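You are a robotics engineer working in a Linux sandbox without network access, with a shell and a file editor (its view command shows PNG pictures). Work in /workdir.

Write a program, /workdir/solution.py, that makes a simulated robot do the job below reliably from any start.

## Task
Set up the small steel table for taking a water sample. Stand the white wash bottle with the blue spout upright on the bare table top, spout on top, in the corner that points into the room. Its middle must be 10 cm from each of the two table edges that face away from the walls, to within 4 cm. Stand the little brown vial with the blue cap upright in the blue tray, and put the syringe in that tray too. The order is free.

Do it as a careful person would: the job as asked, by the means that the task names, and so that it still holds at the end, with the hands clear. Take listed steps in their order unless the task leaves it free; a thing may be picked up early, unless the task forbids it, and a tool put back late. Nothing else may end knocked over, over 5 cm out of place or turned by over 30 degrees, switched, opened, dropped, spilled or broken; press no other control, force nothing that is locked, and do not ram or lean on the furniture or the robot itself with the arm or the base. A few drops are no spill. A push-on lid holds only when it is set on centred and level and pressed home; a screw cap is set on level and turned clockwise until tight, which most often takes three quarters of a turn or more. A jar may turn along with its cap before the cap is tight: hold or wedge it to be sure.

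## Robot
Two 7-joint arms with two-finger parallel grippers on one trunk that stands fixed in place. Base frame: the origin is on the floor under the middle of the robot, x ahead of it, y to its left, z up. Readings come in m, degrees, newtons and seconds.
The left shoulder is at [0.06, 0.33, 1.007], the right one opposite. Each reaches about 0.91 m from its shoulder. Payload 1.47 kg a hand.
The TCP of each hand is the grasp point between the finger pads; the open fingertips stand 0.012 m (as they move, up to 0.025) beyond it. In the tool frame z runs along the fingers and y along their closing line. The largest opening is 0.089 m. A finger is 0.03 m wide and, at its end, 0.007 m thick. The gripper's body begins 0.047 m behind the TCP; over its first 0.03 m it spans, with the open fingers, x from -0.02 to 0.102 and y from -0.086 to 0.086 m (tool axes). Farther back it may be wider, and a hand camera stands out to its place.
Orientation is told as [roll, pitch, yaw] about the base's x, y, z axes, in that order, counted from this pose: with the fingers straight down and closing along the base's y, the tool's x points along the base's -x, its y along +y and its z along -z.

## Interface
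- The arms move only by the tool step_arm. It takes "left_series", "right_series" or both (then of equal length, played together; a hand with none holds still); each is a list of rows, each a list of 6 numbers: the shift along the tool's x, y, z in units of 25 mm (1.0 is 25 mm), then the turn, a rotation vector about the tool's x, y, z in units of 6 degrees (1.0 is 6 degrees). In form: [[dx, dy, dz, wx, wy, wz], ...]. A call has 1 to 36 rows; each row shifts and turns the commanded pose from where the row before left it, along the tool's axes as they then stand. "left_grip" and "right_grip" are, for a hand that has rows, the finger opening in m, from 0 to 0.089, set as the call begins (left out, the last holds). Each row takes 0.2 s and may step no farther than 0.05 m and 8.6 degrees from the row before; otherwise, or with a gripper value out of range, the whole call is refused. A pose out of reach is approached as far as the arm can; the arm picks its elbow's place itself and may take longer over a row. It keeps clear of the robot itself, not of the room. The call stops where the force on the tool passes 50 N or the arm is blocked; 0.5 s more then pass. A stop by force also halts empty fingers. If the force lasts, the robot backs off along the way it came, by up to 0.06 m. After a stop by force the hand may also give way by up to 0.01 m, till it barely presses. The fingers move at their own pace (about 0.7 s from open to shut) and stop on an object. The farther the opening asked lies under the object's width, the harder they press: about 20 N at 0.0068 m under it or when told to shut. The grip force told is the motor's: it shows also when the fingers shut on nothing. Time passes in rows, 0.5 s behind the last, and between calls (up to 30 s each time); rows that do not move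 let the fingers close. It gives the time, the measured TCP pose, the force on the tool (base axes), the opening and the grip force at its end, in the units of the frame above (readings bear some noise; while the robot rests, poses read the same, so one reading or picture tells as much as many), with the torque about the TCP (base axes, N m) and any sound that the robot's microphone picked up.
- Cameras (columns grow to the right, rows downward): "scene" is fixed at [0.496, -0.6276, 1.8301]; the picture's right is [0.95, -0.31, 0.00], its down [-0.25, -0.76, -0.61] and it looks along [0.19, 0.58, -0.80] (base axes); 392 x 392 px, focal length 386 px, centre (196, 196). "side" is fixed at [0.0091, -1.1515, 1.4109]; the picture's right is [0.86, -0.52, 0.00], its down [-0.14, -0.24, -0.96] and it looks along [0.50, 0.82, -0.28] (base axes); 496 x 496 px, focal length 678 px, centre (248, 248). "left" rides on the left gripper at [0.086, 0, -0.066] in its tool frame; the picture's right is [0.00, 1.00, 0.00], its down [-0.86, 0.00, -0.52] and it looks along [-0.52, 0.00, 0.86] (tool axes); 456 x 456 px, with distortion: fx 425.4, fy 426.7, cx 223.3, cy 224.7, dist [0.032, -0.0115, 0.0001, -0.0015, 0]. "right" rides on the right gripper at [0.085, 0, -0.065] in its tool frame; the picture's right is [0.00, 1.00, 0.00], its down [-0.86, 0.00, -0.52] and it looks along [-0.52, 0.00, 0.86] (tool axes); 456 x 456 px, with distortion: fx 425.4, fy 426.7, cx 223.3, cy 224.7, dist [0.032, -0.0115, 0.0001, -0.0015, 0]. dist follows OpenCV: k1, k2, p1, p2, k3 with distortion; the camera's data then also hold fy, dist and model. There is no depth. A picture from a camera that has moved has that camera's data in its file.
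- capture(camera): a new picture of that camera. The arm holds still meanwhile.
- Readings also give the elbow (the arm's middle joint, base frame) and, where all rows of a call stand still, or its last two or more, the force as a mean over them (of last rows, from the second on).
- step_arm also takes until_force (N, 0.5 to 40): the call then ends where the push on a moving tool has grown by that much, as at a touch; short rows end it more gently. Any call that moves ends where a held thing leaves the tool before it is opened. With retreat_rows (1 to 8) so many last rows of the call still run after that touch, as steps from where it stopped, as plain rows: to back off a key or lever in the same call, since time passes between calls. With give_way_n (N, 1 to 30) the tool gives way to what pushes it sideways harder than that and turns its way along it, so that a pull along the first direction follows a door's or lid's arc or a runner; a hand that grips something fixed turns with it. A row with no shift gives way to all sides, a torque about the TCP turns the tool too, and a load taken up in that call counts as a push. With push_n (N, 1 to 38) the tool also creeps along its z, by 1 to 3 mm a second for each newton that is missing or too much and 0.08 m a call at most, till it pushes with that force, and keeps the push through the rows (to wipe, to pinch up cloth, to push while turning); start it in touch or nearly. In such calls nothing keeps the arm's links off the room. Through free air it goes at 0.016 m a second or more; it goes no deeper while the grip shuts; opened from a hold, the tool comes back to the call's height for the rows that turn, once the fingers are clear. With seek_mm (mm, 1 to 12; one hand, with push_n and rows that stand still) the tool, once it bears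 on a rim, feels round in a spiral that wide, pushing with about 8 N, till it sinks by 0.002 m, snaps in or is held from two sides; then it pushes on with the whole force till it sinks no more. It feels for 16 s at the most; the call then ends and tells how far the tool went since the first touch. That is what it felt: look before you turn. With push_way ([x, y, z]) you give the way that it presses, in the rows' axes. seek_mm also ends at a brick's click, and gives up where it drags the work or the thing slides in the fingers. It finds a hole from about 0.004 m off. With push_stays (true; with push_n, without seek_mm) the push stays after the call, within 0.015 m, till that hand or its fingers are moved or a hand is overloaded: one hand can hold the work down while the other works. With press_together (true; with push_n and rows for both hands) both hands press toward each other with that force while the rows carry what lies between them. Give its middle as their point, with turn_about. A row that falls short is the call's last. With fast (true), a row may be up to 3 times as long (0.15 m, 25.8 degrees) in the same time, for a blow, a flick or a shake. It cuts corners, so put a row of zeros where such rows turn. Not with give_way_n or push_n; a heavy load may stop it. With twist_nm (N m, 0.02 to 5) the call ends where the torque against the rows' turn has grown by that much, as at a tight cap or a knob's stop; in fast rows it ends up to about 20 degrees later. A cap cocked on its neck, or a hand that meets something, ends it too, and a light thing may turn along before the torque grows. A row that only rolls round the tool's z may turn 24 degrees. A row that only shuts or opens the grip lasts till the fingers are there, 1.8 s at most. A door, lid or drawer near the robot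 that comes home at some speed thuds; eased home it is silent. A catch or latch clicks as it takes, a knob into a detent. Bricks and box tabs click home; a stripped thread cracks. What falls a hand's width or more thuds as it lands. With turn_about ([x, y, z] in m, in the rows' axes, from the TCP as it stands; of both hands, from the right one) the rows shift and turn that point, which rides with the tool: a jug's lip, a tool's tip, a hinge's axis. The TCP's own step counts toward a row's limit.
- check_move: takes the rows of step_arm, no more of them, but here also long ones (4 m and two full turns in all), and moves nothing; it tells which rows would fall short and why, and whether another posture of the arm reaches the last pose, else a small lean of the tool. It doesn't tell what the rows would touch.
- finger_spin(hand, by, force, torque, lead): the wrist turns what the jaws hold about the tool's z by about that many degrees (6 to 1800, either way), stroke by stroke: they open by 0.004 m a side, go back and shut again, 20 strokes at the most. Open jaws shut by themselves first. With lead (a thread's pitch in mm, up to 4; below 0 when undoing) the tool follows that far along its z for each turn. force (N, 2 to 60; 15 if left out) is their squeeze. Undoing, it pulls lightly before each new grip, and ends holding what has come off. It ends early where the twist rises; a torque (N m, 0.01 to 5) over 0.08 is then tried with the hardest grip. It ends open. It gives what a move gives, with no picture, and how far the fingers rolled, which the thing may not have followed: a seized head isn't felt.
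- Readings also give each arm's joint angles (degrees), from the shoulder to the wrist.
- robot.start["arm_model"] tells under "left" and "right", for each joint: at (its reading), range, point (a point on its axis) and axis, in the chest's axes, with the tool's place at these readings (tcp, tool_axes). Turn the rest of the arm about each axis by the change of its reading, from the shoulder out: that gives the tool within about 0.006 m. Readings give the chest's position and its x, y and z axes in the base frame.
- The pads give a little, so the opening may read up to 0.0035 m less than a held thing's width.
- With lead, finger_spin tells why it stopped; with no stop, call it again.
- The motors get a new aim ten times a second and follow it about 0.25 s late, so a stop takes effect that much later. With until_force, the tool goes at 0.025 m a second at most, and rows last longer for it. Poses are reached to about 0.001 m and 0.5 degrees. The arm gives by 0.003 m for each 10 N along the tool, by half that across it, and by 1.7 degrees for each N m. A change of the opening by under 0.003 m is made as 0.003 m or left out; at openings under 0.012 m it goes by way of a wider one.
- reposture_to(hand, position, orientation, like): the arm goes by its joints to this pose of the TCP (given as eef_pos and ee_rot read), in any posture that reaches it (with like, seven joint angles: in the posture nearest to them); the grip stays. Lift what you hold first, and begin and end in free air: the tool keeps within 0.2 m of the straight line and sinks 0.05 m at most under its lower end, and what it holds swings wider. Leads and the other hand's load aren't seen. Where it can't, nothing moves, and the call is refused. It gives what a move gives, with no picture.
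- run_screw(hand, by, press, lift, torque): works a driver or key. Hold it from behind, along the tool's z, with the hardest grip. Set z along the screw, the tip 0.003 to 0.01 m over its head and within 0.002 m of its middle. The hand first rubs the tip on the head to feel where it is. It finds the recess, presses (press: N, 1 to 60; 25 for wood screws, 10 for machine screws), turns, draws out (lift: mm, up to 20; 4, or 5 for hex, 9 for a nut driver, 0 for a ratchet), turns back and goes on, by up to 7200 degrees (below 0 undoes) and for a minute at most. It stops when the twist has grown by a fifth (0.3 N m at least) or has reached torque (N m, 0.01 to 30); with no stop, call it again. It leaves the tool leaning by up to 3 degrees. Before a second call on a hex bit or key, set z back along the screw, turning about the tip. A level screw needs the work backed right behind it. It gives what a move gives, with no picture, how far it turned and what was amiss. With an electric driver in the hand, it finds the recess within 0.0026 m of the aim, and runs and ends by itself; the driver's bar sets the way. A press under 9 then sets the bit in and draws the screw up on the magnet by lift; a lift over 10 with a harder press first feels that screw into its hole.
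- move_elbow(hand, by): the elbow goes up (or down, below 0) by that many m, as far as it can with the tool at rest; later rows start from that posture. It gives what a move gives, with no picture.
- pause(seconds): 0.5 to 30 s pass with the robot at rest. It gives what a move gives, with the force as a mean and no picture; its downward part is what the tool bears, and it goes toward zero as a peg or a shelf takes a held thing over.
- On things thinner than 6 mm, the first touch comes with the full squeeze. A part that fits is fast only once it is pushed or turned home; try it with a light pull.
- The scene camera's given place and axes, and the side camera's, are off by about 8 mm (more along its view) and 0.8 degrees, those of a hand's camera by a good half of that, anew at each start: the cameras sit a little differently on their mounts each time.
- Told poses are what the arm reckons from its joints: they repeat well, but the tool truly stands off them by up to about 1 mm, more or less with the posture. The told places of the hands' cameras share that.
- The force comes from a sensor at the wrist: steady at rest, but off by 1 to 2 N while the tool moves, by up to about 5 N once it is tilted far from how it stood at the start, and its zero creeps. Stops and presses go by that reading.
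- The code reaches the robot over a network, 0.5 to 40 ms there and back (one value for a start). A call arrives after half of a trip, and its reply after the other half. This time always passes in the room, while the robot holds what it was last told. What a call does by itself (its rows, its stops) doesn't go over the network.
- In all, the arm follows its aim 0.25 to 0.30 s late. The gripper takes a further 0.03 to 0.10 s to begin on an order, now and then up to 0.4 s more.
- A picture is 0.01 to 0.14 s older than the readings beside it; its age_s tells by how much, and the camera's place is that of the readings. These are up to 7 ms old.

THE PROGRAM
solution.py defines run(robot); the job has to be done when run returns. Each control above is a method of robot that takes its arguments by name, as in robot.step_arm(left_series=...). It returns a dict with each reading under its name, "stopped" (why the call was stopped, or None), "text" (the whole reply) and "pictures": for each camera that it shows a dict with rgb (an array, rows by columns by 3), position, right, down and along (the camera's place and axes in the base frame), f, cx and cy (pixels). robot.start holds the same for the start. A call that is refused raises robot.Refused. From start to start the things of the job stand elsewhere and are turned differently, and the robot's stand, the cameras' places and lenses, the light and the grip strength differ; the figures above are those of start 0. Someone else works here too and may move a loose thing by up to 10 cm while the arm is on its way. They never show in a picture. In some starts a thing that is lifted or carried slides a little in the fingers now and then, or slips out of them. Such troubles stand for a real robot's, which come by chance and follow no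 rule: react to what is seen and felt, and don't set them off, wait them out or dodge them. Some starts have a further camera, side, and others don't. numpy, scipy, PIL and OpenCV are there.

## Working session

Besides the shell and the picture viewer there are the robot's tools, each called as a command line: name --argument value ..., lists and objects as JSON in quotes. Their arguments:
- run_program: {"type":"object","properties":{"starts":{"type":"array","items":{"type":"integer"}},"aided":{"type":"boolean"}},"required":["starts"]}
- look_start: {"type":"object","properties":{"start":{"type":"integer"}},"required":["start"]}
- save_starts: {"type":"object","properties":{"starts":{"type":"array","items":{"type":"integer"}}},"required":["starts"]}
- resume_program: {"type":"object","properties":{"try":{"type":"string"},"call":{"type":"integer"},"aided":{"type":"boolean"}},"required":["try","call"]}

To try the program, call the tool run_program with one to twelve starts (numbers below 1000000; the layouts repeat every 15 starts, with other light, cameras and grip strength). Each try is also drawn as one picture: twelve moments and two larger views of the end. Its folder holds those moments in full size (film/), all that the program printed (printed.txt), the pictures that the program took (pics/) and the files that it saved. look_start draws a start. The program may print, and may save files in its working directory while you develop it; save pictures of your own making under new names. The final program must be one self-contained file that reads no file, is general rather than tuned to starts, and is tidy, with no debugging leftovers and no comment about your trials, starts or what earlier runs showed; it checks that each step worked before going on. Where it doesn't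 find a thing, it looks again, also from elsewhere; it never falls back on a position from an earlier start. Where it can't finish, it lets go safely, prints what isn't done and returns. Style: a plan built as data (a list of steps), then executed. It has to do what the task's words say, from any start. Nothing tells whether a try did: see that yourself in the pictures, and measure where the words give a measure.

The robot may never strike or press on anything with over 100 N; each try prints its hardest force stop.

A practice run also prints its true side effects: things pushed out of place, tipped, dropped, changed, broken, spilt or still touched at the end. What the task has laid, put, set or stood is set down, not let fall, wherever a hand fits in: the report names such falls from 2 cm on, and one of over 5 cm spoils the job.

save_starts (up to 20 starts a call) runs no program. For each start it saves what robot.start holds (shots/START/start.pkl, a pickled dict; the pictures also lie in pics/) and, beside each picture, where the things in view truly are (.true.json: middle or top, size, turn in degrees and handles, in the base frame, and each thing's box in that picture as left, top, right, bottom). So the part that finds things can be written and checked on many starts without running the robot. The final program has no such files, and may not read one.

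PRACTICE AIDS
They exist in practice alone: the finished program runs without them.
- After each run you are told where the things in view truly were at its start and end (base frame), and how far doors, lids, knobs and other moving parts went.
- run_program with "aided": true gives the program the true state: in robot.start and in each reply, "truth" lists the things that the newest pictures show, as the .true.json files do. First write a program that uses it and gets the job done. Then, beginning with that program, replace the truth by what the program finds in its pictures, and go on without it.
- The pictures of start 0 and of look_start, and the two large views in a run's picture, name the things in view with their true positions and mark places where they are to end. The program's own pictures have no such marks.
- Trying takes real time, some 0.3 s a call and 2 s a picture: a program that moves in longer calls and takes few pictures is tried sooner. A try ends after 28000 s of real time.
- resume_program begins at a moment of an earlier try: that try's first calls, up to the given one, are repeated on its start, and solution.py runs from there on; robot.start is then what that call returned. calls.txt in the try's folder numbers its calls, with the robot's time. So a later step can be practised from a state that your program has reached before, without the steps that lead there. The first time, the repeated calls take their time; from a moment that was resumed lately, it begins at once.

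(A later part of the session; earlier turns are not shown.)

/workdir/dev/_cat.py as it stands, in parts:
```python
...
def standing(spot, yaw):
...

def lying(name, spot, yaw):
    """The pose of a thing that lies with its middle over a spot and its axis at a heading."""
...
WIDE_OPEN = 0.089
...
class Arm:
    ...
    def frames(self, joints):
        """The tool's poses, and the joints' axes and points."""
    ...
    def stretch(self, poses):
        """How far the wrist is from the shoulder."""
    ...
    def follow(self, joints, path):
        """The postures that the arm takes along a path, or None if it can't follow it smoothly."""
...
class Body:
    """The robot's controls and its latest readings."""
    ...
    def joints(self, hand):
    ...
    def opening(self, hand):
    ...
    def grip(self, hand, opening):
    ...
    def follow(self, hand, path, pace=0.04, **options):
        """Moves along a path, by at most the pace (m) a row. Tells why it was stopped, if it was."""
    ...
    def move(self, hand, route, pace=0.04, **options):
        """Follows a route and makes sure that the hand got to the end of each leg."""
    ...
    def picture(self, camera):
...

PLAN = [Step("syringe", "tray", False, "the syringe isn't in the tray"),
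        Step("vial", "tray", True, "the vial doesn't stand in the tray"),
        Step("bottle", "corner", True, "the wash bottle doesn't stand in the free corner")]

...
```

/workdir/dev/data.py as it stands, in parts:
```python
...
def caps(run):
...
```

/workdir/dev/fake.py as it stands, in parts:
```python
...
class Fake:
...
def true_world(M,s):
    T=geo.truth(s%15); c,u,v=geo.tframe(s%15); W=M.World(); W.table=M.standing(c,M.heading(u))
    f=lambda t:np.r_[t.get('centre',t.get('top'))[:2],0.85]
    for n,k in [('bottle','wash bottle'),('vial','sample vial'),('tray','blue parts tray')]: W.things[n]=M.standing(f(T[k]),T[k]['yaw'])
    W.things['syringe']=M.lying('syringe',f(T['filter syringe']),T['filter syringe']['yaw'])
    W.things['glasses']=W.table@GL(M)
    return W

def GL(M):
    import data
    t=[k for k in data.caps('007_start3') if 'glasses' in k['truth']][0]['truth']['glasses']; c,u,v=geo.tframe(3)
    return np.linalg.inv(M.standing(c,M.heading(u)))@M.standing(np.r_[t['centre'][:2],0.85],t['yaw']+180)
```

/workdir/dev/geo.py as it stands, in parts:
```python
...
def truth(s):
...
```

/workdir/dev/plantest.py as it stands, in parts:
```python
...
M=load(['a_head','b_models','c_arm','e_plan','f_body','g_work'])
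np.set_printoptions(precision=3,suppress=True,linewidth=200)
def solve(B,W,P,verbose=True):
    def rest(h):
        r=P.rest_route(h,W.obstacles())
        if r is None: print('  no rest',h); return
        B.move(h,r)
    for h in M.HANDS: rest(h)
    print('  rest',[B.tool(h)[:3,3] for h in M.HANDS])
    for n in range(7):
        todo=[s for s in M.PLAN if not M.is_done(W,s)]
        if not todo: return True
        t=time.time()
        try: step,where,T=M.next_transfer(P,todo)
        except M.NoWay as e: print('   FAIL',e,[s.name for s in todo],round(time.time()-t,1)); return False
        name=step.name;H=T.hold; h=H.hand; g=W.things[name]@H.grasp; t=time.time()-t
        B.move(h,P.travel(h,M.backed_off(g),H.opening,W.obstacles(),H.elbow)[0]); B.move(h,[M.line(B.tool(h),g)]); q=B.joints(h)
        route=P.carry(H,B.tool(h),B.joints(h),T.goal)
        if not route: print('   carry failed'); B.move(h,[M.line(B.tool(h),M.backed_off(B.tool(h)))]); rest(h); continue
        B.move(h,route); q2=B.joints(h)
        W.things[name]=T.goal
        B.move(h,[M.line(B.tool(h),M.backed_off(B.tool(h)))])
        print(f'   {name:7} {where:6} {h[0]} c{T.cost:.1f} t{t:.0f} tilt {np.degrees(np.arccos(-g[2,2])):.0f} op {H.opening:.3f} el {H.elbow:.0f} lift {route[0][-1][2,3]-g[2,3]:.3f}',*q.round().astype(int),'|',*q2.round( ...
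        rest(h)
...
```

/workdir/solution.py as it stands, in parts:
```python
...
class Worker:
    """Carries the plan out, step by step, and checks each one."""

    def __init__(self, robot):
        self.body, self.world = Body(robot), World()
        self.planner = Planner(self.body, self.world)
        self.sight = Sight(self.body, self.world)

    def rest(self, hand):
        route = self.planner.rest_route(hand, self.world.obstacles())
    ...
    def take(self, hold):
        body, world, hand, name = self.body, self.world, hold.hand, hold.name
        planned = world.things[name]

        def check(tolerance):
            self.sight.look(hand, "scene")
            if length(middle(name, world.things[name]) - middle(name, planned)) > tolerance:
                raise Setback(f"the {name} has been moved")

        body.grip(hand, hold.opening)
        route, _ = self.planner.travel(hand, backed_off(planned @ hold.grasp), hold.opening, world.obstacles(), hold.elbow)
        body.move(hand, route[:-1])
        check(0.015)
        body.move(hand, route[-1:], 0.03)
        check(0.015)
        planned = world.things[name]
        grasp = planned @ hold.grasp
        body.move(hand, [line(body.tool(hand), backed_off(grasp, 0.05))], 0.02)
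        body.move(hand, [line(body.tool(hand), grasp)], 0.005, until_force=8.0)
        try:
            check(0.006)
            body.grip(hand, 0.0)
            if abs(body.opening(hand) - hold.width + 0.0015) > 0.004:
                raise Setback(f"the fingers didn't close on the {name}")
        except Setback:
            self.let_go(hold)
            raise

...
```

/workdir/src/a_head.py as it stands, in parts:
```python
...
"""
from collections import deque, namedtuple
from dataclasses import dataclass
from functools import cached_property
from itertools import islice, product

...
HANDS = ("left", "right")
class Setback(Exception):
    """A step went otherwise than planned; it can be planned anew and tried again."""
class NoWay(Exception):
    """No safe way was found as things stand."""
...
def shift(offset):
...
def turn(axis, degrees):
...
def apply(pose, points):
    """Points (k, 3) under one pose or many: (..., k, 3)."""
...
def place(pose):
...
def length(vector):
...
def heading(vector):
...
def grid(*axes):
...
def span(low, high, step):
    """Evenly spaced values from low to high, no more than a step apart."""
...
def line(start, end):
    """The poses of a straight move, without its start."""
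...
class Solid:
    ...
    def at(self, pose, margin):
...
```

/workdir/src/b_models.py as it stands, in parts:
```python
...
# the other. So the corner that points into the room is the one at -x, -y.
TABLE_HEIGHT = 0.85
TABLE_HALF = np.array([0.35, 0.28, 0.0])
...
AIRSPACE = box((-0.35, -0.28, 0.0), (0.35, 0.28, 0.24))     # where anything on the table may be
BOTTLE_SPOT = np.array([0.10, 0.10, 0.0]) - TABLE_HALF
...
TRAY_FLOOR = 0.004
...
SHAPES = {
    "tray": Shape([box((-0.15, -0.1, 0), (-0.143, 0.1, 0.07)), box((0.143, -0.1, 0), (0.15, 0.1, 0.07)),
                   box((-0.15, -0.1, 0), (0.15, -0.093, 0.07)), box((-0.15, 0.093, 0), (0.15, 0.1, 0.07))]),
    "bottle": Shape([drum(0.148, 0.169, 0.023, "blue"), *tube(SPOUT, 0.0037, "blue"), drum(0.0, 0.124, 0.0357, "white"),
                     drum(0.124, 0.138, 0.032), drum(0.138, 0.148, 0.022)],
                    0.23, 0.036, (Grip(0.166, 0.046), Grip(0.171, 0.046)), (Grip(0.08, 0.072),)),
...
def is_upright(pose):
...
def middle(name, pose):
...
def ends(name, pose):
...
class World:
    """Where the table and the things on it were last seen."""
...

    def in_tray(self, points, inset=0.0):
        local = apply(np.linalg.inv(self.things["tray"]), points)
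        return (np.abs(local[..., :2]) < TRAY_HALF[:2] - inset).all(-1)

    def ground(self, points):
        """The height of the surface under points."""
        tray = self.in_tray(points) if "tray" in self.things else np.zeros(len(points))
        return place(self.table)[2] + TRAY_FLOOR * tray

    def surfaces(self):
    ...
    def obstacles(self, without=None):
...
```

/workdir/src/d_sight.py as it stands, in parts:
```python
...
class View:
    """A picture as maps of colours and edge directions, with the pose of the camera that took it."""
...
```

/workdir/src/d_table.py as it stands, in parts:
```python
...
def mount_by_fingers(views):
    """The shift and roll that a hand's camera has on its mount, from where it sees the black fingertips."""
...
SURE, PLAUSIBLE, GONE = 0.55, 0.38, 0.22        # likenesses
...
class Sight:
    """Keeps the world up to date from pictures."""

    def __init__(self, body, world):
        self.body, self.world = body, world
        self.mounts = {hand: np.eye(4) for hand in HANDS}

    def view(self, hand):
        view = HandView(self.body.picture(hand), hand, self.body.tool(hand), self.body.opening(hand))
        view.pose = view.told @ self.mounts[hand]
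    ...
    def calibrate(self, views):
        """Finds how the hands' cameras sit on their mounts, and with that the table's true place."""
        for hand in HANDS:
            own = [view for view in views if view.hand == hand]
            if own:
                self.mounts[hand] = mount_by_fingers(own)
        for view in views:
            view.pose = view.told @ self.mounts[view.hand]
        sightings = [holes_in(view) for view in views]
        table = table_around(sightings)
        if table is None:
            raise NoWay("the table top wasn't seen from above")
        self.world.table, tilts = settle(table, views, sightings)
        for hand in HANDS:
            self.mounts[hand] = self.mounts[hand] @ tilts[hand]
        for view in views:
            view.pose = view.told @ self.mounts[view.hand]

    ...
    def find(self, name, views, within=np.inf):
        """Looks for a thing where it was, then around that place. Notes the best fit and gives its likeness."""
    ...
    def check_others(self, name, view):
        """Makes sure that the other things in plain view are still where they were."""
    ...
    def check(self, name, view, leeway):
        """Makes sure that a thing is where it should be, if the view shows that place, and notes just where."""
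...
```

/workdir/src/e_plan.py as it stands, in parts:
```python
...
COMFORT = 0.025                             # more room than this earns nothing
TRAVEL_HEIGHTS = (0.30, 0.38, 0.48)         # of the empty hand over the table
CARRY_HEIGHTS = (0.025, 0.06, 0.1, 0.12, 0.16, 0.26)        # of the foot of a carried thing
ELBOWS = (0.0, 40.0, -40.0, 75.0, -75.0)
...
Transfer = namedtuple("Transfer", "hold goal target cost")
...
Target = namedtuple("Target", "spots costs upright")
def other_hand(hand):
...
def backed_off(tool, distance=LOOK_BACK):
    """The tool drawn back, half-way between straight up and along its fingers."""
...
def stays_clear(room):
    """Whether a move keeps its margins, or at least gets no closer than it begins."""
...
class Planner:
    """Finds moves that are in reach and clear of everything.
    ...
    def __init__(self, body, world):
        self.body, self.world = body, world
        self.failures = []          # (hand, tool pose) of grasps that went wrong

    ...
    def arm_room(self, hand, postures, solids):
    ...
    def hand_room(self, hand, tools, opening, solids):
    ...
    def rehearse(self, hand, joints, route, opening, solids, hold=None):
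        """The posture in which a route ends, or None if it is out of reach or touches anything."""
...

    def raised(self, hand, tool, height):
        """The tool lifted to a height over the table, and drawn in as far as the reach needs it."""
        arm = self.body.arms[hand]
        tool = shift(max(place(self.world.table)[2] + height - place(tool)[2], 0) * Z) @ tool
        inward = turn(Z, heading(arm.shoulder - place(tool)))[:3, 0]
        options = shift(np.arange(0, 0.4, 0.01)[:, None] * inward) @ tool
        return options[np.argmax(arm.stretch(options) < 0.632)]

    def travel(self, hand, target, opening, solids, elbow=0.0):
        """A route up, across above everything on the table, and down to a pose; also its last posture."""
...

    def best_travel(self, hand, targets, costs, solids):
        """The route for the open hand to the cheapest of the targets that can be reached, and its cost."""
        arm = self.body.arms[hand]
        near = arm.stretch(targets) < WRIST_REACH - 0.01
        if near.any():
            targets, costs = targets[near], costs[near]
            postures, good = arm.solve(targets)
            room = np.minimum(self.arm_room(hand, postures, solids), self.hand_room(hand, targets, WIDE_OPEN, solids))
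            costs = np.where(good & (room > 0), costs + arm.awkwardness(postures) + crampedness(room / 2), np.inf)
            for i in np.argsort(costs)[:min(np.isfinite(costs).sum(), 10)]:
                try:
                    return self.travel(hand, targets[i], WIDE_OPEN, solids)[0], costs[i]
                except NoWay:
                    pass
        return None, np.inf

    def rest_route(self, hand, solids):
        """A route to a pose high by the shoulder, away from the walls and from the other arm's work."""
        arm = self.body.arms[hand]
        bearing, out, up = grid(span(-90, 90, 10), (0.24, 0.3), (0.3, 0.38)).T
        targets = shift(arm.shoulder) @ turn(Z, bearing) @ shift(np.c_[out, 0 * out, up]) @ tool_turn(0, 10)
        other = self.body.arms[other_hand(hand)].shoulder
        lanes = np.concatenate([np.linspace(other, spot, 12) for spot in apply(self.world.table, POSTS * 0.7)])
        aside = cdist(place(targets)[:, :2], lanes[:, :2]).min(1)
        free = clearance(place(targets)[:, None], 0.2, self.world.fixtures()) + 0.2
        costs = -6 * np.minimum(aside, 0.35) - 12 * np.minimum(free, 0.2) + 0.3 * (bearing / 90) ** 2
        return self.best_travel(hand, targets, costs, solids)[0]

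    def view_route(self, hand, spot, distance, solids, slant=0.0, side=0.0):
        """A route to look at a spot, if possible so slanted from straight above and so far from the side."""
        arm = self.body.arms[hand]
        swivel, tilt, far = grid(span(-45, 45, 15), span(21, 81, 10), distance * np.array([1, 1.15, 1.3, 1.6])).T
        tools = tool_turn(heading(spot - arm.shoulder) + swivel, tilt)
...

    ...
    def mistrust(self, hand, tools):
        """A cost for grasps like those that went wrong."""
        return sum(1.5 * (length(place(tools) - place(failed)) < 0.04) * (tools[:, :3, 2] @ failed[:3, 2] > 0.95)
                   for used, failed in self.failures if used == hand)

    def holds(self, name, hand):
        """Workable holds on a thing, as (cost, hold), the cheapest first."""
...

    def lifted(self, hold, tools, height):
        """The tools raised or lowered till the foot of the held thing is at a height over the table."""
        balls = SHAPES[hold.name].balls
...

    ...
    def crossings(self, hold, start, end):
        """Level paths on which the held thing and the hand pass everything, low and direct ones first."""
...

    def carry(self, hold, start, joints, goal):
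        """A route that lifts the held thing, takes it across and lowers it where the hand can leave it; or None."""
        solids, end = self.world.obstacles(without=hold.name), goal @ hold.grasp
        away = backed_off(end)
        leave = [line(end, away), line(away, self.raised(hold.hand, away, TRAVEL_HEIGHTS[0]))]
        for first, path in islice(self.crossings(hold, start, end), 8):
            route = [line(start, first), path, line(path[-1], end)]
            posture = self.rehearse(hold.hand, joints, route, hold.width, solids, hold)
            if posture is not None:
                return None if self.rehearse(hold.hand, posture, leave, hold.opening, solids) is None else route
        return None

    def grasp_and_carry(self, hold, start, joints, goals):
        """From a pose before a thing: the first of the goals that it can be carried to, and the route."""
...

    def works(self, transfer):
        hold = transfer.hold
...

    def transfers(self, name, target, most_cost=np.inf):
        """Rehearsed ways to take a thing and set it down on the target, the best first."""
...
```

```bash
cd /workdir && cat > src/g_work.py <<'E'
# ------------------------------------------------------------------------------------------------
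# Choosing what to do next
# ------------------------------------------------------------------------------------------------

Step = namedtuple("Step", "name where upright undone")

EASY, BEARABLE = 2.5, 5.0                               # costs of a transfer
STAGING_PLACES = grid((-0.1, 0.1), (-0.15, 0.0), [0])   # in the open, on the robot's side of the table


def target_of(world, step):
    if step.where == "tray":
        spots = apply(world.things["tray"], grid(span(-0.12, 0.12, 0.02), span(-0.07, 0.07, 0.0175), [TRAY_FLOOR]))
        return Target(spots, np.zeros(len(spots)), step.upright)
    offsets = grid((-0.015, 0, 0.015), (-0.015, 0, 0.015), [0])
    return Target(apply(world.table, BOTTLE_SPOT + offsets), 60 * length(offsets), step.upright)


def target_near(world, spot, upright):
    """Spots on the bare table, or all in the tray, near a given one and out of the bottle's way."""
    spots = apply(world.table, grid(span(-0.28, 0.28, 0.035), span(-0.21, 0.21, 0.035), [0]))
    spots = spots[world.in_tray(spots, 0.02) if world.in_tray([spot])[0] else ~world.in_tray(spots, -0.02)]
    spots[:, 2] = world.ground(spots)
    in_the_way = length(spots - apply(world.table, [BOTTLE_SPOT])) < 0.11
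    return Target(spots, 6 * length(spots - spot) + 1.0 * in_the_way, upright)


def is_done(world, step):
    pose = world.things.get(step.name)
    if pose is None or (step.upright and not is_upright(pose)):
        return False
    if step.where == "tray":
        return world.in_tray(ends(step.name, pose)).all()
    return np.abs(place(np.linalg.inv(world.table) @ pose) - BOTTLE_SPOT)[:2].max() < 0.025


def by_way_of_table(planner, step, most_cost):
    """A transfer to a free spot, from which the thing can be taken on to its place, or at least be stood up."""
    world, name = planner.world, step.name
    now = world.things[name]
    here = middle(name, now)
    places = [here] + sorted(apply(world.table, STAGING_PLACES), key=lambda spot: length(spot - here))
    for upright, spot in product([True, False] if step.upright and not is_upright(now) else [step.upright], places):
        first = next(planner.transfers(name, target_near(world, spot, upright)), None)
        if first:
            world.things[name] = first.goal
            target = target_of(world, step) if upright == step.upright else target_near(world, spot, True)
            second = next(planner.transfers(name, target, most_cost), None)
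            world.things[name] = now
            if second:
                return first
    return None


def next_transfer(planner, steps):
    """The first step's transfer that is easy now, else the least hard one, else one by way of the table."""
    options = []
    for step in steps:
        transfer = next(planner.transfers(step.name, target_of(planner.world, step)), None)
        if transfer and transfer.cost < EASY:
            return transfer
        if transfer:
            options.append(transfer)
    best = min(options, key=lambda transfer: transfer.cost, default=None)
    if best and best.cost < BEARABLE:
        return best
    detours = (by_way_of_table(planner, step, BEARABLE if best else np.inf) for step in steps)
    return next(filter(None, detours), best)


E
python3 - <<'E'
p='/workdir/src/b_models.py'; s=open(p).read()
s=s.replace('''    def in_tray(self, points, inset=0.0):
''','''    def in_tray(self, points, inset=0.0):
        if "tray" not in self.things:
            return np.zeros(len(points), bool)
''').replace('''        tray = self.in_tray(points) if "tray" in self.things else np.zeros(len(points))
        return place(self.table)[2] + TRAY_FLOOR * tray
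''','''        return TABLE_HEIGHT + TRAY_FLOOR * self.in_tray(points)
''')
open(p,'w').write(s)
p='/workdir/dev/plantest.py'; s=open(p).read()
s=s.replace("np.set_printoptions(","M.PLAN=[M.Step('syringe','tray',False,''),M.Step('vial','tray',True,''),M.Step('bottle','corner',True,'')]\nnp.set_printoptions(")
s=s.replace('''        try: step,where,T=M.next_transfer(P,todo)
        except M.NoWay as e: print('   FAIL',e,''','''        T=M.next_transfer(P,todo)
        if T is None: print('   FAIL',''')
s=s.replace("name=step.name;H=T.hold;","H=T.hold; name=H.name; where=str(len(T.target.spots));")
open(p,'w').write(s)
E
cat > src/h_worker.py <<'E'
# ------------------------------------------------------------------------------------------------
# Doing the job
# ------------------------------------------------------------------------------------------------

PLAN = [Step("syringe", "tray", False, "the syringe isn't in the tray"),
        Step("vial", "tray", True, "the vial doesn't stand in the tray"),
        Step("bottle", "corner", True, "the wash bottle doesn't stand in the free corner")]

# A spot on the table to look at: from how far, how slanted from straight above, and from how far aside.
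Lookout = namedtuple("Lookout", "x y distance slant side")
SURVEY = [Lookout(x, y, 0.48, slant, 0) for x in (-0.17, 0.17) for y, slant in ((-0.12, 0), (0.14, 0), (0.02, 25))]
SECOND_SURVEY = [Lookout(x, y, 0.42, 10, side) for x, side in ((-0.22, -30), (0.0, 30), (0.22, 30)) for y in (-0.17, 0.19)]

MOST_ROUNDS = 14
CARRY_PACE = 0.015          # m a row
SLIDE_ALLOWANCE = 0.025     # how far a thing may have slid down in the fingers


class Worker:
    """Carries the plan out, step by step, and checks each one."""

    def __init__(self, robot):
        self.body, self.world = Body(robot), World()
        self.planner, self.sight = Planner(self.body, self.world), Sight(self.body, self.world)
        self.resting = set()
        self.slipped = set()        # things that left the fingers by themselves, and are to be set down anew

    # Looking around

    def find_table(self):
        """A first fix on the table. If the first pictures don't give it, the hands turn their cameras."""
        pictures = self.body.robot.start["pictures"]
        views = [View(picture) for camera, picture in pictures.items() if camera != "side"]
        for _ in range(4):
            if self.sight.find_table(views):
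                return
            for hand, roll in zip(HANDS, (-40, 40)):
                tool = self.body.tool(hand)
                self.body.follow(hand, line(tool, tool @ turn(Z, roll)), until_force=8.0)
            views += [View(self.body.picture(camera)) for camera in pictures]
        raise NoWay("the table wasn't found")

    def keep_out(self):
        """What the hands avoid while it isn't sure where the things are."""
        return self.world.obstacles() + [AIRSPACE.at(self.world.table, 0.0)]

    def rest(self, *hands):
        """Takes hands out of the way, and opens them."""
        for hand in hands:
            if hand not in self.resting:
                route = self.planner.rest_route(hand, self.world.obstacles())
                if route:
                    self.body.move(hand, route)
                    self.body.grip(hand, WIDE_OPEN)
                    self.resting.add(hand)

    def look_from(self, lookouts):
        """Views from the lookouts, each by the nearest hand that gets there."""
        views = []
        for lookout in lookouts:
            spot = apply(self.world.table, [(lookout.x, lookout.y, 0)])[0]
            for hand in sorted(HANDS, key=lambda hand: length(self.body.arms[hand].shoulder - spot)):
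                self.rest(other_hand(hand))
                route = self.planner.view_route(hand, spot, *lookout[2:], self.keep_out())
                if route:
                    self.resting.discard(hand)
                    self.body.move(hand, route)
                    views.append(self.sight.view(hand))
                    break
        return views

    def survey(self):
        """Finds all the things anew. What stays in doubt is looked for again from elsewhere, then given up."""
        self.rest(*HANDS)
        views = self.look_from(SURVEY)
        self.sight.calibrate(views)
        fits = {name: self.sight.find(name, views) for name in SHAPES}
        for name in SHAPES:
            if PLAUSIBLE <= fits[name] < SURE:
                x, y, _ = apply(np.linalg.inv(self.world.table), [middle(name, self.world.things[name])])[0]
                views += self.look_from([Lookout(x, y, 0.38, 20, side) for side in (-30, 30)])
                fits[name] = self.sight.find(name, views)
        if min(fits.values()) < PLAUSIBLE:
            views += self.look_from(SECOND_SURVEY)
            for name in SHAPES:
                if fits[name] < PLAUSIBLE and self.sight.find(name, views) < PLAUSIBLE:
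                    self.world.things.pop(name, None)
        self.rest(*HANDS)

    # Moving a thing

    def look_at(self, transfer, leeway):
        """Checks on the thing that is to be taken, and adapts the transfer if it is turned otherwise than thought."""
        hold, things = transfer.hold, self.world.things
        before, view = things[hold.name], self.sight.view(hold.hand)
        self.sight.check(hold.name, view, leeway)
        self.sight.check_others(hold.name, view)
        spin = turn(Z, heading((np.linalg.inv(before) @ things[hold.name])[:3, 0]))
        return transfer._replace(hold=hold._replace(grasp=spin.T @ hold.grasp), goal=transfer.goal @ spin)

    def approach(self, transfer):
        """Brings the open hand before the thing, looking on the way."""
        hold = transfer.hold
        before = backed_off(self.world.things[hold.name] @ hold.grasp)
        route, _ = self.planner.travel(hold.hand, before, hold.opening, self.world.obstacles(), hold.elbow)
        self.resting.discard(hold.hand)
        self.body.grip(hold.hand, hold.opening)
        self.body.move(hold.hand, route[:-1])
        for descent in np.array_split(route[-1], -(-len(route[-1]) // 9)):
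            transfer = self.look_at(transfer, 0.015)
            self.body.move(hold.hand, [descent], 0.03)
        return self.look_at(transfer, 0.012)

    def take(self, transfer):
        """Closes the fingers on the thing. Gives its goal, and the route to it."""
        body, hold = self.body, transfer.hold
        hand, name = hold.hand, hold.name
        grasp = self.world.things[name] @ hold.grasp
        body.move(hand, [line(body.tool(hand), backed_off(grasp, 0.055))], 0.02)
        goals = chain([transfer.goal], self.planner.spare_goals(transfer))
        goal, route = self.planner.grasp_and_carry(hold, body.tool(hand), body.joints(hand), goals)
        body.move(hand, [line(body.tool(hand), grasp)], 0.005, until_force=6.0)
        self.sight.check(name, self.sight.view(hand), 0.012)
        body.grip(hand, 0.0)
        if not self.has(hold):
            raise Setback(f"the fingers didn't close on the {name}")
        return goal, route

    def has(self, hold):
        return abs(self.body.opening(hold.hand) - hold.width + 0.001) < 0.004

    def feel_down(self, hand, end):
        """Lowers the hand till what it holds touches; tells how far above the expected pose that was."""
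        for _ in range(2):
            self.body.follow(hand, line(self.body.tool(hand), shift(-0.008 * Z) @ end), 0.0015, until_force=3.0)
            early = place(self.body.tool(hand) - end)[2]
            if early < 0.004:
                break
        return early

    def set_down(self, hold, end):
        tool = self.body.tool(hold.hand)
        if place(tool - end)[2] > SLIDE_ALLOWANCE + 0.005:
            self.body.move(hold.hand, [line(tool, shift(SLIDE_ALLOWANCE * Z) @ end)], 0.005, until_force=6.0)
        if self.feel_down(hold.hand, end) > SLIDE_ALLOWANCE - 0.002 or not self.has(hold):
            raise Setback(f"the {hold.name} didn't come down as it should")

    def deliver(self, hold, route):
        """Carries the thing and sets it down. If that fails, it is put back, or lowered to where it hangs."""
        body, hand = self.body, hold.hand
        start = body.tool(hand)
        try:
            for leg in route[:2]:
                body.move(hand, [leg], CARRY_PACE)
                if not self.has(hold):
                    raise Setback(f"the {hold.name} slipped out")
            self.sight.check_others(hold.name, self.sight.view(hand))
            self.set_down(hold, route[2][-1])
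        except Setback:
            self.slipped.add(hold.name)
            if self.has(hold):
                way = np.concatenate([route[0][-1:], *route[1:]])
                with suppress(Setback):
                    body.move(hand, [way[np.argmin(length(place(way - body.tool(hand))))::-1]], CARRY_PACE)
            if body.opening(hand) > 0.004:
                self.feel_down(hand, shift(place(start - body.tool(hand)) * Z) @ body.tool(hand))
            raise
        self.slipped.discard(hold.name)

    def let_go(self, hold):
        tool = self.body.tool(hold.hand)
        self.body.grip(hold.hand, hold.opening)
        self.body.move(hold.hand, [line(tool, backed_off(tool))], 0.015)

    def move_thing(self, transfer):
        name, hand = transfer.hold.name, transfer.hold.hand
        transfer = self.approach(transfer)
        try:
            goal, route = self.take(transfer)
            self.deliver(transfer.hold, route)
            self.world.things[name] = goal
        finally:
            self.let_go(transfer.hold)
        self.sight.check(name, self.sight.view(hand), 0.025)
        self.rest(hand)

    # The whole job

    def open_steps(self, plan):
        """The steps that are left and whose things have been found."""
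        things = self.world.things
        return [step for step in plan if (step.name in self.slipped or not is_done(self.world, step))
                and step.name in things and (step.where != "tray" or "tray" in things)]

    def work(self, plan):
        """Does the steps one by one. After a setback, and when all seems done, the whole table is looked over."""
        self.find_table()
        surveyed = trusted = False
        for _ in range(MOST_ROUNDS):
            try:
                if not trusted:
                    self.survey()
                    surveyed = trusted = True
                transfer = next_transfer(self.planner, self.open_steps(plan))
                if transfer is None and surveyed:
                    return
                surveyed, trusted = False, False
                if transfer:
                    attempt = transfer.hold.hand, self.world.things[transfer.hold.name] @ transfer.hold.grasp
                    self.planner.attempts.append(attempt)
                    self.move_thing(transfer)
                    trusted = True
            except (Setback, NoWay) as trouble:
                print(f"Trying anew: {trouble}.")
        self.rest(*HANDS)


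def run(robot):
    worker = Worker(robot)
    try:
        worker.work(PLAN)
    except (Setback, NoWay) as trouble:
        print(f"Stopped: {trouble}.")
    left = [step.undone for step in PLAN if not is_done(worker.world, step)]
    print("Not done: " + "; ".join(left) + "." if left else "The table is set up.")
E
python3 - <<'E'
p='/workdir/src/e_plan.py'; s=open(p).read()
s=s.replace('''        self.failures = []          # (hand, tool pose) of grasps that went wrong''','''        self.attempts = []          # (hand, tool pose) of the grasps tried so far''')
s=s.replace('''        """A cost for grasps like those that went wrong."""
        return sum(1.5 * (length(place(tools) - place(failed)) < 0.04) * (tools[:, :3, 2] @ failed[:3, 2] > 0.95)
                   for used, failed in self.failures if used == hand)''','''        """A cost for grasps like those that were tried at the same place before, and so must have gone wrong."""
        return sum(1.0 * (length(place(tools - tried)) < 0.03) * (tools[:, :3, 2] @ tried[:3, 2] > 0.95)
                   for used, tried in self.attempts if used == hand)''')
s=s.replace('''        """The route for the open hand to the cheapest of the targets that can be reached, and its cost."""''','''        """The route for the open hand to the cheapest of the targets that can be reached, or None."""''')
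s=s.replace('''                try:
                    return self.travel(hand, targets[i], WIDE_OPEN, solids)[0], costs[i]
                except NoWay:
                    pass
        return None, np.inf''','''                with suppress(NoWay):
                    return self.travel(hand, targets[i], WIDE_OPEN, solids)[0]
        return None''')
s=s.replace("return self.best_travel(hand, targets, costs, solids)[0]","return self.best_travel(hand, targets, costs, solids)")
s=s.replace("def view_route(self, hand, spot, distance, solids, slant=0.0, side=0.0):","def view_route(self, hand, spot, distance, slant, side, solids):")
s=s.replace('''    def lifted(self''','''    def spare_goals(self, transfer):
        yield from (goal for _, goal in self.goals(transfer.hold, transfer.target)[:36:3])

    def lifted(self''')
s=s.replace("place(self.world.table)[2]","TABLE_HEIGHT")
open(p,'w').write(s)
p='/workdir/src/a_head.py'; s=open(p).read()
s=s.replace("from collections import deque, namedtuple\n","from collections import namedtuple\nfrom contextlib import suppress\n").replace("import islice, product","import chain, islice, product")
open(p,'w').write(s)
p='/workdir/src/d_table.py'; s=open(p).read()
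s=s.replace('''        """Finds how the hands' cameras sit on their mounts, and with that the table's true place."""
        for hand in HANDS:
            own = [view for view in views if view.hand == hand]
            if own:
                self.mounts[hand] = mount_by_fingers(own)
        for view in views:
            view.pose = view.told @ self.mounts[view.hand]
''','''        """Finds how the hands' cameras sit on their mounts, and with that the table's true place."""
        for hand in HANDS:
            own = [view for view in views if view.hand == hand]
            self.mounts[hand] = mount_by_fingers(own or [self.view(hand)])
        for view in views:
            view.pose = view.told @ self.mounts[view.hand]
''')
open(p,'w').write(s)
E
cd dev; (python3 plantest.py 12 14 > pt1.txt 2>&1 &); python3 plantest.py 1 > pt2.txt 2>&1; sleep 15; cat pt1.txt pt2.txt | cut -c1-130
```

```text
start 12  rest [array([0.285, 0.248, 1.307]), array([ 0.3  , -0.33 ,  1.307])]
   vial    117    l c0.1 t10 tilt 20 op 0.057 el 0 lift 0.099 20 -1 0 137 -5 24 10 | 19 47 0 66 -2 48 5
   bottle  9      r c0.8 t4 tilt 80 op 0.076 el 0 lift 0.025 13 51 0 79 18 -31 -14 | 18 14 24 147 -3 -60 -5
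   syringe 165    l c2.3 t33 tilt 16 op 0.046 el -40 lift 0.096 24 43 -33 81 13 51 -48 | 61 49 -34 67 10 76 18
   syringe 117    l c5.0 t3 tilt 25 op 0.046 el 0 lift 0.096 44 31 -2 93 -30 48 43 | 2 56 18 56 -4 47 -66
start 14  rest [array([0.268, 0.21 , 1.307]), array([ 0.296, -0.372,  1.307])]
   bottle  9      l c0.6 t6 tilt 40 op 0.076 el 0 lift 0.025 39 18 -2 101 -13 22 19 | 38 -10 2 136 15 15 -18
   vial    117    r c0.6 t5 tilt 30 op 0.057 el 0 lift 0.099 17 31 3 98 17 24 -31 | 25 55 -3 57 9 39 -12
   syringe 117    l c3.8 t2 tilt 31 op 0.046 el -40 lift 0.096 47 26 -38 113 -16 25 46 | 19 59 0 53 10 38 -35
start 1  rest [array([0.285, 0.248, 1.307]), array([ 0.3  , -0.33 ,  1.307])]
   vial    117    l c1.2 t5 tilt 40 op 0.057 el 0 lift 0.099 10 36 -1 80 23 97 -148 | 32 64 -31 51 38 31 -14
   bottle  9      r c0.4 t2 tilt 70 op 0.076 el 0 lift 0.025 16 44 -28 87 -25 -21 41 | 63 5 -25 147 -10 -42 8
   FAIL ['syringe'] 49.6
```

```bash
cd /workdir && python3 - <<'E'
p='/workdir/src/e_plan.py'; s=open(p).read()
old=s[s.index("    def raised(self"):s.index("    def best_travel(")]
new='''    def raised(self, hand, tool, height, aside):
        """The tool lifted to a height, moved aside from the back wall, and drawn in as far as the reach needs it."""
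        arm = self.body.arms[hand]
        tool = shift(max(TABLE_HEIGHT + height - place(tool)[2], 0) * Z - aside * self.world.table[:3, 1]) @ tool
        inward = turn(Z, heading(arm.shoulder - place(tool)))[:3, 0]
        options = shift(np.arange(0, 0.4, 0.01)[:, None] * inward) @ tool
        return options[np.argmax(arm.stretch(options) < 0.632)]

    def rises(self, hand, tool, joints, opening, solids):
        """Clear ways up from a pose to above everything on the table, as (path, last posture)."""
        for height, aside in HOVERS:
            path = line(tool, self.raised(hand, tool, height, aside))
            posture = self.rehearse(hand, joints, [path], opening, solids)
            if posture is not None:
                yield path, posture

    def descents(self, hand, target, opening, solids, elbow):
        """Clear ways down to a pose from above everything on the table, as (first posture, path, last posture)."""
        for height, aside in HOVERS:
            above = self.raised(hand, target, height, aside)
            (first,), (good,) = self.body.arms[hand].solve(above[None], elbow)
            if good and self.arm_room(hand, first[None], solids) > 0:
                last = self.rehearse(hand, first, [line(above, target)], opening, solids)
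                if last is not None:
                    yield first, line(above, target), last

    def travel(self, hand, target, opening, solids, elbow=0.0):
        """A route up, across above everything on the table, and down to a pose; also its last posture."""
        arm, airspace = self.body.arms[hand], [AIRSPACE.at(self.world.table, 0.005)]
        for arrived, descent, end in self.descents(hand, target, opening, solids, elbow):
            for rise, risen in islice(self.rises(hand, self.body.tool(hand), self.body.joints(hand), opening, solids), 3):
                for stops in ([risen, arrived], [risen, (risen + arrived) / 2 + TUCK, arrived]):
                    across = [np.linspace(a, b, int(np.abs(b - a).max() / 2.5) + 2)[1:] for a, b in zip(stops, stops[1:])]
                    if (stays_clear(self.hand_room(hand, arm.frames(np.concatenate(across))[0], opening, airspace))
                            and self.rehearse(hand, risen, across, opening, solids) is not None):
                        return [rise, *across, descent], end
        raise NoWay(f"the {hand} hand has no clear way")

'''
s=s.replace(old,new)
s=s.replace('''TRAVEL_HEIGHTS = (0.30, 0.38, 0.48)         # of the empty hand over the table
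''','''HOVERS = ((0.30, 0.0), (0.38, 0.0), (0.30, 0.07), (0.30, 0.14), (0.48, 0.0))     # the empty hand's height, and way aside
TUCK = np.array([0, -25, 0, 10, 0, 15, 0])  # of the joints, to pass higher and closer to the trunk
''')
old=s[s.index("    def carry(self, hold"):s.index("    def grasp_and_carry(")]
new='''    def carry(self, hold, start, joints, goal):
        """A route that lifts the held thing, takes it across and lowers it where the hand can leave it; or None."""
        hand, solids, end = hold.hand, self.world.obstacles(without=hold.name), goal @ hold.grasp
        for first, path in islice(self.crossings(hold, start, end), 8):
            route = [line(start, first), path, line(path[-1], end)]
            posture = self.rehearse(hand, joints, route, hold.width, solids, hold)
            if posture is not None:
                posture = self.rehearse(hand, posture, [line(end, backed_off(end))], hold.opening, solids)
                leaves = posture is not None and any(self.rises(hand, backed_off(end), posture, hold.opening, solids))
                return route if leaves else None
        return None

'''
s=s.replace(old,new)
old=s[s.index("    def works(self"):]
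new='''    def options(self, name, target):
        """Pairs of a hold and a goal that are each workable in themselves, as transfers."""
        for hand in HANDS:
            # Holds that differ only by a turn about a standing thing's axis share their goals.
            kinds = {}
            for cost, hold in self.holds(name, hand):
                lean = hold.grasp[2, :3] if target.upright else hold.grasp[:3, :3]
                kinds.setdefault((lean.round(2) + 0.0).tobytes(), []).append((cost, hold))
            for alike in list(kinds.values())[:40]:
                like = alike[0][1]
                goals = self.goals(like, target)
                for (cost, hold), (goal_cost, goal) in product(alike[:3], goals[:1] + goals[5:30:12]):
                    goal = goal @ turn(Z, heading(like.grasp[:3, 1]) - heading(hold.grasp[:3, 1]))
                    yield Transfer(hold, goal, target, cost + goal_cost)

    def transfer(self, name, target, most_cost=np.inf):
        """The best way to take a thing and set it down on the target that passes its rehearsal, or None."""
        options = sorted((one for one in self.options(name, target) if one.cost < most_cost), key=lambda one: one.cost)
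        hopeless, rehearsals = [], 0
        for option in options:
            hold = option.hold
            if any(hold is other for other in hopeless):
                continue
            before, joints = backed_off(self.world.things[name] @ hold.grasp), None
            with suppress(NoWay):
                _, joints = self.travel(hold.hand, before, hold.opening, self.world.obstacles(), hold.elbow)
                self.grasp_and_carry(hold, before, joints, [option.goal])
                return option
            if joints is None or rehearsals > 12:
                hopeless.append(hold)
            rehearsals += 1
            if rehearsals > 60:
                break
        return None


'''
s=s.replace(old,new)
open(p,'w').write(s)
p='/workdir/src/g_work.py'; s=open(p).read()
old=s[s.index("def by_way_of_table"):]
new='''def by_way_of_table(planner, step, most_cost):
    """A transfer to a free spot, from which the thing can be taken on to its place, or at least be stood up."""
    world, name = planner.world, step.name
    now = world.things[name]
    here = middle(name, now)
    places = sorted(apply(world.table, STAGING_PLACES), key=lambda spot: length(spot - here))
    stances = [step.upright]
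    if step.upright and not is_upright(now):
        places, stances = [here] + places, [True, False]
    best = None
    for upright, spot in product(stances, places):
        first = planner.transfer(name, target_near(world, spot, upright))
        if first:
            world.things[name] = first.goal
            target = target_of(world, step) if upright == step.upright else target_near(world, spot, True)
            second = planner.transfer(name, target, most_cost)
            world.things[name] = now
            if second:
                best, most_cost = first, second.cost
                if second.cost < EASY:
                    break
    return best


def next_transfer(planner, steps):
    """The first step's transfer that is easy now, else the least hard one, else one by way of the table."""
    options = []
    for step in steps:
        transfer = planner.transfer(step.name, target_of(planner.world, step))
        if transfer and transfer.cost < EASY:
            return transfer
        if transfer:
            options.append(transfer)
    best = min(options, key=lambda transfer: transfer.cost, default=None)
    if best and best.cost < BEARABLE:
        return best
    detours = (by_way_of_table(planner, step, BEARABLE if best else np.inf) for step in steps)
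    return next(filter(None, detours), best)


'''
s=s.replace(old,new)
open(p,'w').write(s)
E
cd dev; (python3 plantest.py 12 14 0 > pt1.txt 2>&1 &); python3 plantest.py 1 5 9 > pt2.txt 2>&1; sleep 15; cat pt1.txt pt2.txt | cut -c1-130
```

```text
start 12  rest [array([0.285, 0.248, 1.307]), array([ 0.3  , -0.33 ,  1.307])]
   vial    117    l c0.1 t11 tilt 20 op 0.057 el 0 lift 0.099 20 -1 0 137 -5 24 10 | 19 47 0 66 -2 48 5
   bottle  9      r c0.8 t3 tilt 80 op 0.076 el 0 lift 0.025 13 51 0 79 18 -31 -14 | 18 14 24 147 -3 -60 -5
   syringe 165    l c2.3 t30 tilt 8 op 0.046 el -40 lift 0.096 20 51 -35 66 23 65 -53 | 52 51 -30 63 17 67 -33
   syringe 117    l c4.3 t3 tilt 21 op 0.034 el 0 lift 0.096 27 38 2 83 22 48 -43 | 23 55 -16 56 20 50 7
start 14  rest [array([0.268, 0.21 , 1.307]), array([ 0.296, -0.372,  1.307])]
   bottle  9      l c0.6 t6 tilt 40 op 0.076 el 0 lift 0.025 39 18 -2 101 -13 22 19 | 38 -10 2 136 15 15 -18
   vial    117    r c0.6 t6 tilt 30 op 0.057 el 0 lift 0.099 17 31 3 98 17 24 -31 | 25 55 -3 57 9 39 -12
   syringe 117    l c3.8 t3 tilt 31 op 0.046 el -40 lift 0.096 47 26 -38 113 -16 25 46 | 19 59 0 53 10 38 -35
start 0  rest [array([0.268, 0.21 , 1.307]), array([ 0.296, -0.371,  1.307])]
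   syringe 117    r c0.8 t5 tilt 20 op 0.046 el 0 lift 0.096 32 27 2 100 19 39 -54 | 33 55 -20 56 11 52 18
   vial    117    l c2.2 t3 tilt 30 op 0.057 el 0 lift 0.099 43 37 -2 87 -11 27 20 | 22 54 4 59 0 38 -6
   bottle  9      l c0.4 t2 tilt 40 op 0.076 el 0 lift 0.025 45 42 -1 64 -7 34 12 | 37 -10 2 136 15 15 -18
start 1  rest [array([0.285, 0.248, 1.307]), array([ 0.3  , -0.33 ,  1.307])]
   vial    117    l c1.2 t5 tilt 40 op 0.057 el 0 lift 0.099 10 36 -1 80 23 97 -148 | 32 64 -31 51 38 31 -14
   bottle  9      r c0.4 t2 tilt 70 op 0.076 el 0 lift 0.025 16 44 -28 87 -25 -21 41 | 63 5 -25 147 -10 -42 8
   FAIL ['syringe'] 45.9
start 5  rest [array([0.286, 0.248, 1.307]), array([ 0.3  , -0.33 ,  1.307])]
   syringe 117    l c2.0 t2 tilt 31 op 0.046 el 0 lift 0.096 14 46 0 67 -27 84 141 | 7 57 20 57 -38 42 54
   vial    117    l c0.3 t2 tilt 30 op 0.057 el 0 lift 0.099 27 16 0 122 -2 13 2 | 12 51 -3 64 7 36 -8
   bottle  9      r c0.4 t1 tilt 70 op 0.076 el 0 lift 0.025 1 36 -3 98 -2 -24 3 | 17 5 24 147 -5 -41 1
start 9  rest [array([0.3  , 0.33 , 1.307]), array([ 0.06 , -0.63 ,  1.307])]
   syringe 117    r c0.2 t4 tilt 10 op 0.046 el 0 lift 0.096 7 46 0 67 -9 62 61 | -14 8 -1 126 0 37 -1
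   vial    117    r c0.3 t3 tilt 0 op 0.057 el 0 lift 0.099 14 -30 0 156 0 54 -6 | -6 16 -20 108 7 57 1
   bottle  9      r c1.3 t2 tilt 30 op 0.076 el 0 lift 0.025 -39 -13 0 120 -1 103 -1 | -20 -15 22 120 5 103 -1
```

```bash
cd /workdir/dev && cat > dbg.py <<'E'
from plantest import *
import itertools
s=int(sys.argv[1]); R=Fake(M,s); B=M.Body(R); W=true_world(M,s); P=M.Planner(B,W)
for h in M.HANDS: B.move(h,P.rest_route(h,W.obstacles()))
I=np.linalg.inv(W.things['tray']); print('shoulders in tray frame',M.apply(I,[a.shoulder for a in B.arms.values()]))
W.things['syringe']=M.lying('syringe',M.apply(W.table,[[-0.05,-0.15,0]])[0],0)
for name,up in(('syringe',False),('vial',True)):
  T=M.target_of(W,M.Step(name,'tray',up,''))
  for h in M.HANDS:
    seen=set(); out=[]
    for c,hold in P.holds(name,h):
        key=(hold.grasp[2,:3] if up else hold.grasp[:3,:3]).round(2).tobytes()+bytes(str(hold.grasp[2,3].round(2)),'u8')
        if key in seen: continue
        seen.add(key); G=P.goals(hold,T)
        if G: g=G[0][1]; out.append((G[0][0],len(G),np.degrees(np.arccos(-(g@hold.grasp)[2,2])).round(),hold.opening,hold.grasp[2,3].round(3),M.middle(name,I@g)[:2],M.heading((I@g)[:3,2]).round()))
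    print(name,h,len(seen),len(out))
    for o in sorted(out,key=lambda o:o[0])[:5]: print('   %.1f'%o[0],*o[1:])
E
python3 dbg.py 1; python3 dbg.py 12
```

```text
shoulders in tray frame [[-0.595  0.622  0.157]
 [-0.945  0.062  0.157]]
syringe left 142 57
   1.0 10 41.0 0.046 0.053 [-0.02  -0.017] -47.0
   1.1 3 41.0 0.046 0.053 [-0.02  -0.017] -32.0
   1.3 5 43.0 0.034 0.05 [-0.02  -0.035] -32.0
   1.3 3 43.0 0.034 0.036 [-0.    -0.018] -47.0
   1.3 3 40.0 0.046 0.055 [-0.04  -0.018] -47.0
syringe right 180 0
vial left 12 7
   0.4 70 40.0 0.056999999999999995 0.05 [-0.04  -0.017] 0.0
   0.6 43 30.0 0.056999999999999995 0.051 [-0.06   0.018] 0.0
   0.8 22 50.0 0.056999999999999995 0.049 [-0.02  -0.035] 0.0
   1.5 3 20.0 0.056999999999999995 0.052 [-0.08   0.035] 0.0
   1.6 11 60.0 0.056999999999999995 0.048 [-0.02  -0.035] 0.0
vial right 12 1
   1.9 3 40.0 0.056999999999999995 0.05 [-0.1    0.018] 0.0
shoulders in tray frame [[-0.39   0.694  0.157]
 [-0.857  0.228  0.157]]
syringe left 142 128
   0.1 92 31.0 0.046 0.058 [-0.04  -0.017] -45.0
   0.2 48 25.0 0.046 0.061 [-0.06  -0.018] -45.0
   0.2 74 30.0 0.046 0.059 [-0.04  -0.017] -45.0
   0.3 71 30.0 0.046 0.045 [-0.02  -0.018] -45.0
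   0.3 57 25.0 0.046 0.061 [-0.02 -0.  ] -90.0
syringe right 181 22
   1.7 2 43.0 0.034 0.05 [-0.02 -0.  ] -45.0
   1.7 11 34.0 0.034 0.026 [-0.06  -0.018] -15.0
   1.8 7 34.0 0.034 0.026 [-0.02 -0.  ] -45.0
   1.9 4 34.0 0.034 0.056 [-0.04   0.018] -45.0
   1.9 2 43.0 0.034 0.036 [0.    0.017] -30.0
vial left 12 10
   0.0 201 30.0 0.056999999999999995 0.051 [-0.04  -0.018] 0.0
   0.1 95 20.0 0.056999999999999995 0.052 [-0.06   0.017] 0.0
   0.1 222 40.0 0.056999999999999995 0.05 [-0.    -0.035] 0.0
   0.5 12 10.0 0.056999999999999995 0.052 [-0.06   0.052] 0.0
   0.9 80 20.0 0.056999999999999995 0.052 [-0.06   0.035] 0.0
vial right 11 7
   0.4 33 30.0 0.056999999999999995 0.051 [-0.08  0.  ] 0.0
   0.9 49 40.0 0.056999999999999995 0.05 [-0.08  0.  ] 0.0
   2.1 21 30.0 0.056999999999999995 0.051 [-0.1   -0.017] 0.0
   2.1 5 50.0 0.056999999999999995 0.049 [-0.02 -0.  ] 0.0
   2.1 2 20.0 0.056999999999999995 0.052 [-0.1    0.035] 0.0
```

```bash
cd /workdir && python3 - <<'E'
p='/workdir/src/g_work.py'; s=open(p).read()
s=s.replace("def next_transfer(planner, steps):","def easiest_transfer(planner, steps):")
s+='''def next_transfer(planner, steps):
    """What to do now, or None. Things that share a place go in the plan's order if they can: the first needs more room."""
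    behind = [step for i, step in enumerate(steps) if step.where in [earlier.where for earlier in steps[:i]]]
    return easiest_transfer(planner, [step for step in steps if step not in behind]) or easiest_transfer(planner, behind)


'''
open(p,'w').write(s)
p='/workdir/dev/fake.py'; s=open(p).read()
s=s.replace("W.table@GL(M)","GL(M,s%15,W)")
s=s[:s.index("def GL(M):")]+'''def GL(M,s,W):
    t=geo.truth(s).get('safety glasses')
    if t: return M.standing(np.r_[t['centre'][:2],0.85],t['yaw']+180)
    import data
    if s>12: return W.table@M.shift([0.245,0.0085,0])
    t=[k for k in data.caps(data.AIDED[s]) if 'glasses' in k['truth']][0]['truth']['glasses']
    return M.standing(np.r_[t['centre'][:2],0.85],t['yaw']+180)
'''
open(p,'w').write(s)
E
cd dev; (python3 plantest.py 12 14 0 2 4 8 13 > pt1.txt 2>&1 &); python3 plantest.py 1 3 5 6 7 9 10 11 > pt2.txt 2>&1; sleep 25; cat pt1.txt pt2.txt | cut -c1-66 | sed 's/  rest.*//' | tr '\n' ' ' | sed 's/start/\nstart/g; s/  */ /g; s/tilt /T/g; s/ lift//g'
```

```text
start 12 bottle 9 r c0.8 t9 T80 op 0.076 el 0 0.025 13 51 syringe 28 l c4.1 t11 T19 op 0.046 el -40 0.096 24 vial 117 l c0.9 t3 T30 op 0.057 el 0 0.099 8 22 
start 14 bottle 9 l c0.6 t5 T40 op 0.076 el 0 0.025 39 18 syringe 117 l c3.5 t4 T31 op 0.046 el -40 0.096 47 vial 117 r c0.8 t1 T30 op 0.057 el 0 0.099 17 31 
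start 0 syringe 117 r c0.8 t5 T20 op 0.046 el 0 0.096 32 27 vial 117 l c2.2 t3 T30 op 0.057 el 0 0.099 43 37 bottle 9 l c0.4 t2 T40 op 0.076 el 0 0.025 45 42 
start 2 syringe 117 r c0.6 t6 T20 op 0.046 el 0 0.096 39 46 vial 117 l c1.0 t4 T20 op 0.057 el 0 0.099 46 18 bottle 9 r c0.5 t2 T40 op 0.076 el 0 0.025 10 9 
start 4 syringe 117 r c1.0 t3 T20 op 0.046 el 0 0.096 29 13 vial 117 l c1.1 t3 T20 op 0.057 el 0 0.099 30 2 bottle 9 r c0.4 t1 T40 op 0.076 el 0 0.025 -6 34 
start 8 syringe 117 l c1.6 t4 T20 op 0.046 el 0 0.096 54 12 vial 117 l c1.0 t3 T30 op 0.057 el 0 0.099 42 27 bottle 9 r c1.0 t1 T80 op 0.076 el 0 0.025 -4 44 
start 13 syringe 117 l c1.8 t3 T19 op 0.046 el -40 0.096 44 vial 117 l c0.4 t3 T30 op 0.057 el 0 0.099 34 16 bottle 9 l c0.6 t2 T40 op 0.076 el 0 0.025 43 11 
start 1 bottle 9 r c0.4 t4 T70 op 0.076 el 0 0.025 16 44 syringe 173 l c0.6 t49 T0 op 0.046 el 0 0.021 4 49 syringe 117 l c4.5 t2 T34 op 0.034 el 40 0.096 -8 3 vial 117 l c2.6 t2 T40 op 0.057 el 0 0.099 10 36 
start 3 syringe 117 l c0.3 t4 T20 op 0.046 el 0 0.096 41 10 vial 117 l c0.7 t2 T40 op 0.057 el 0 0.099 32 53 bottle 9 l c0.9 t2 T80 op 0.076 el 0 0.025 47 48 
start 5 syringe 117 l c2.0 t2 T31 op 0.046 el 0 0.096 14 46 vial 117 l c0.3 t2 T30 op 0.057 el 0 0.099 27 16 bottle 9 r c0.4 t1 T70 op 0.076 el 0 0.025 1 36 
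start 6 syringe 117 l c1.3 t4 T20 op 0.046 el 0 0.096 22 30 vial 117 r c0.5 t3 T30 op 0.057 el 0 0.099 48 21 bottle 9 r c0.3 t1 T40 op 0.076 el 0 0.025 1 27 
start 7 syringe 117 l c0.1 t6 T10 op 0.046 el 0 0.096 14 10 vial 117 r c0.2 t3 T20 op 0.057 el 0 0.099 15 2 bottle 9 r c0.6 t2 T40 op 0.076 el 0 0.100 16 42 
start 9 syringe 117 r c0.2 t4 T10 op 0.046 el 0 0.096 7 46 vial 117 r c0.3 t2 T0 op 0.057 el 0 0.099 14 -30 bottle 9 r c1.3 t2 T30 op 0.076 el 0 0.025 -39 - 
start 10 syringe 117 l c0.2 t6 T0 op 0.046 el 0 0.096 34 16 vial 117 l c0.0 t3 T30 op 0.057 el 0 0.099 39 35 bottle 9 r c0.5 t1 T70 op 0.076 el 0 0.025 21 46 
start 11 syringe 117 l c0.5 t4 T10 op 0.046 el -40 0.096 32 vial 117 l c0.2 t3 T20 op 0.057 el 0 0.099 36 0 bottle 9 r c0.6 t1 T80 op 0.076 el 0 0.025 0 43 
```

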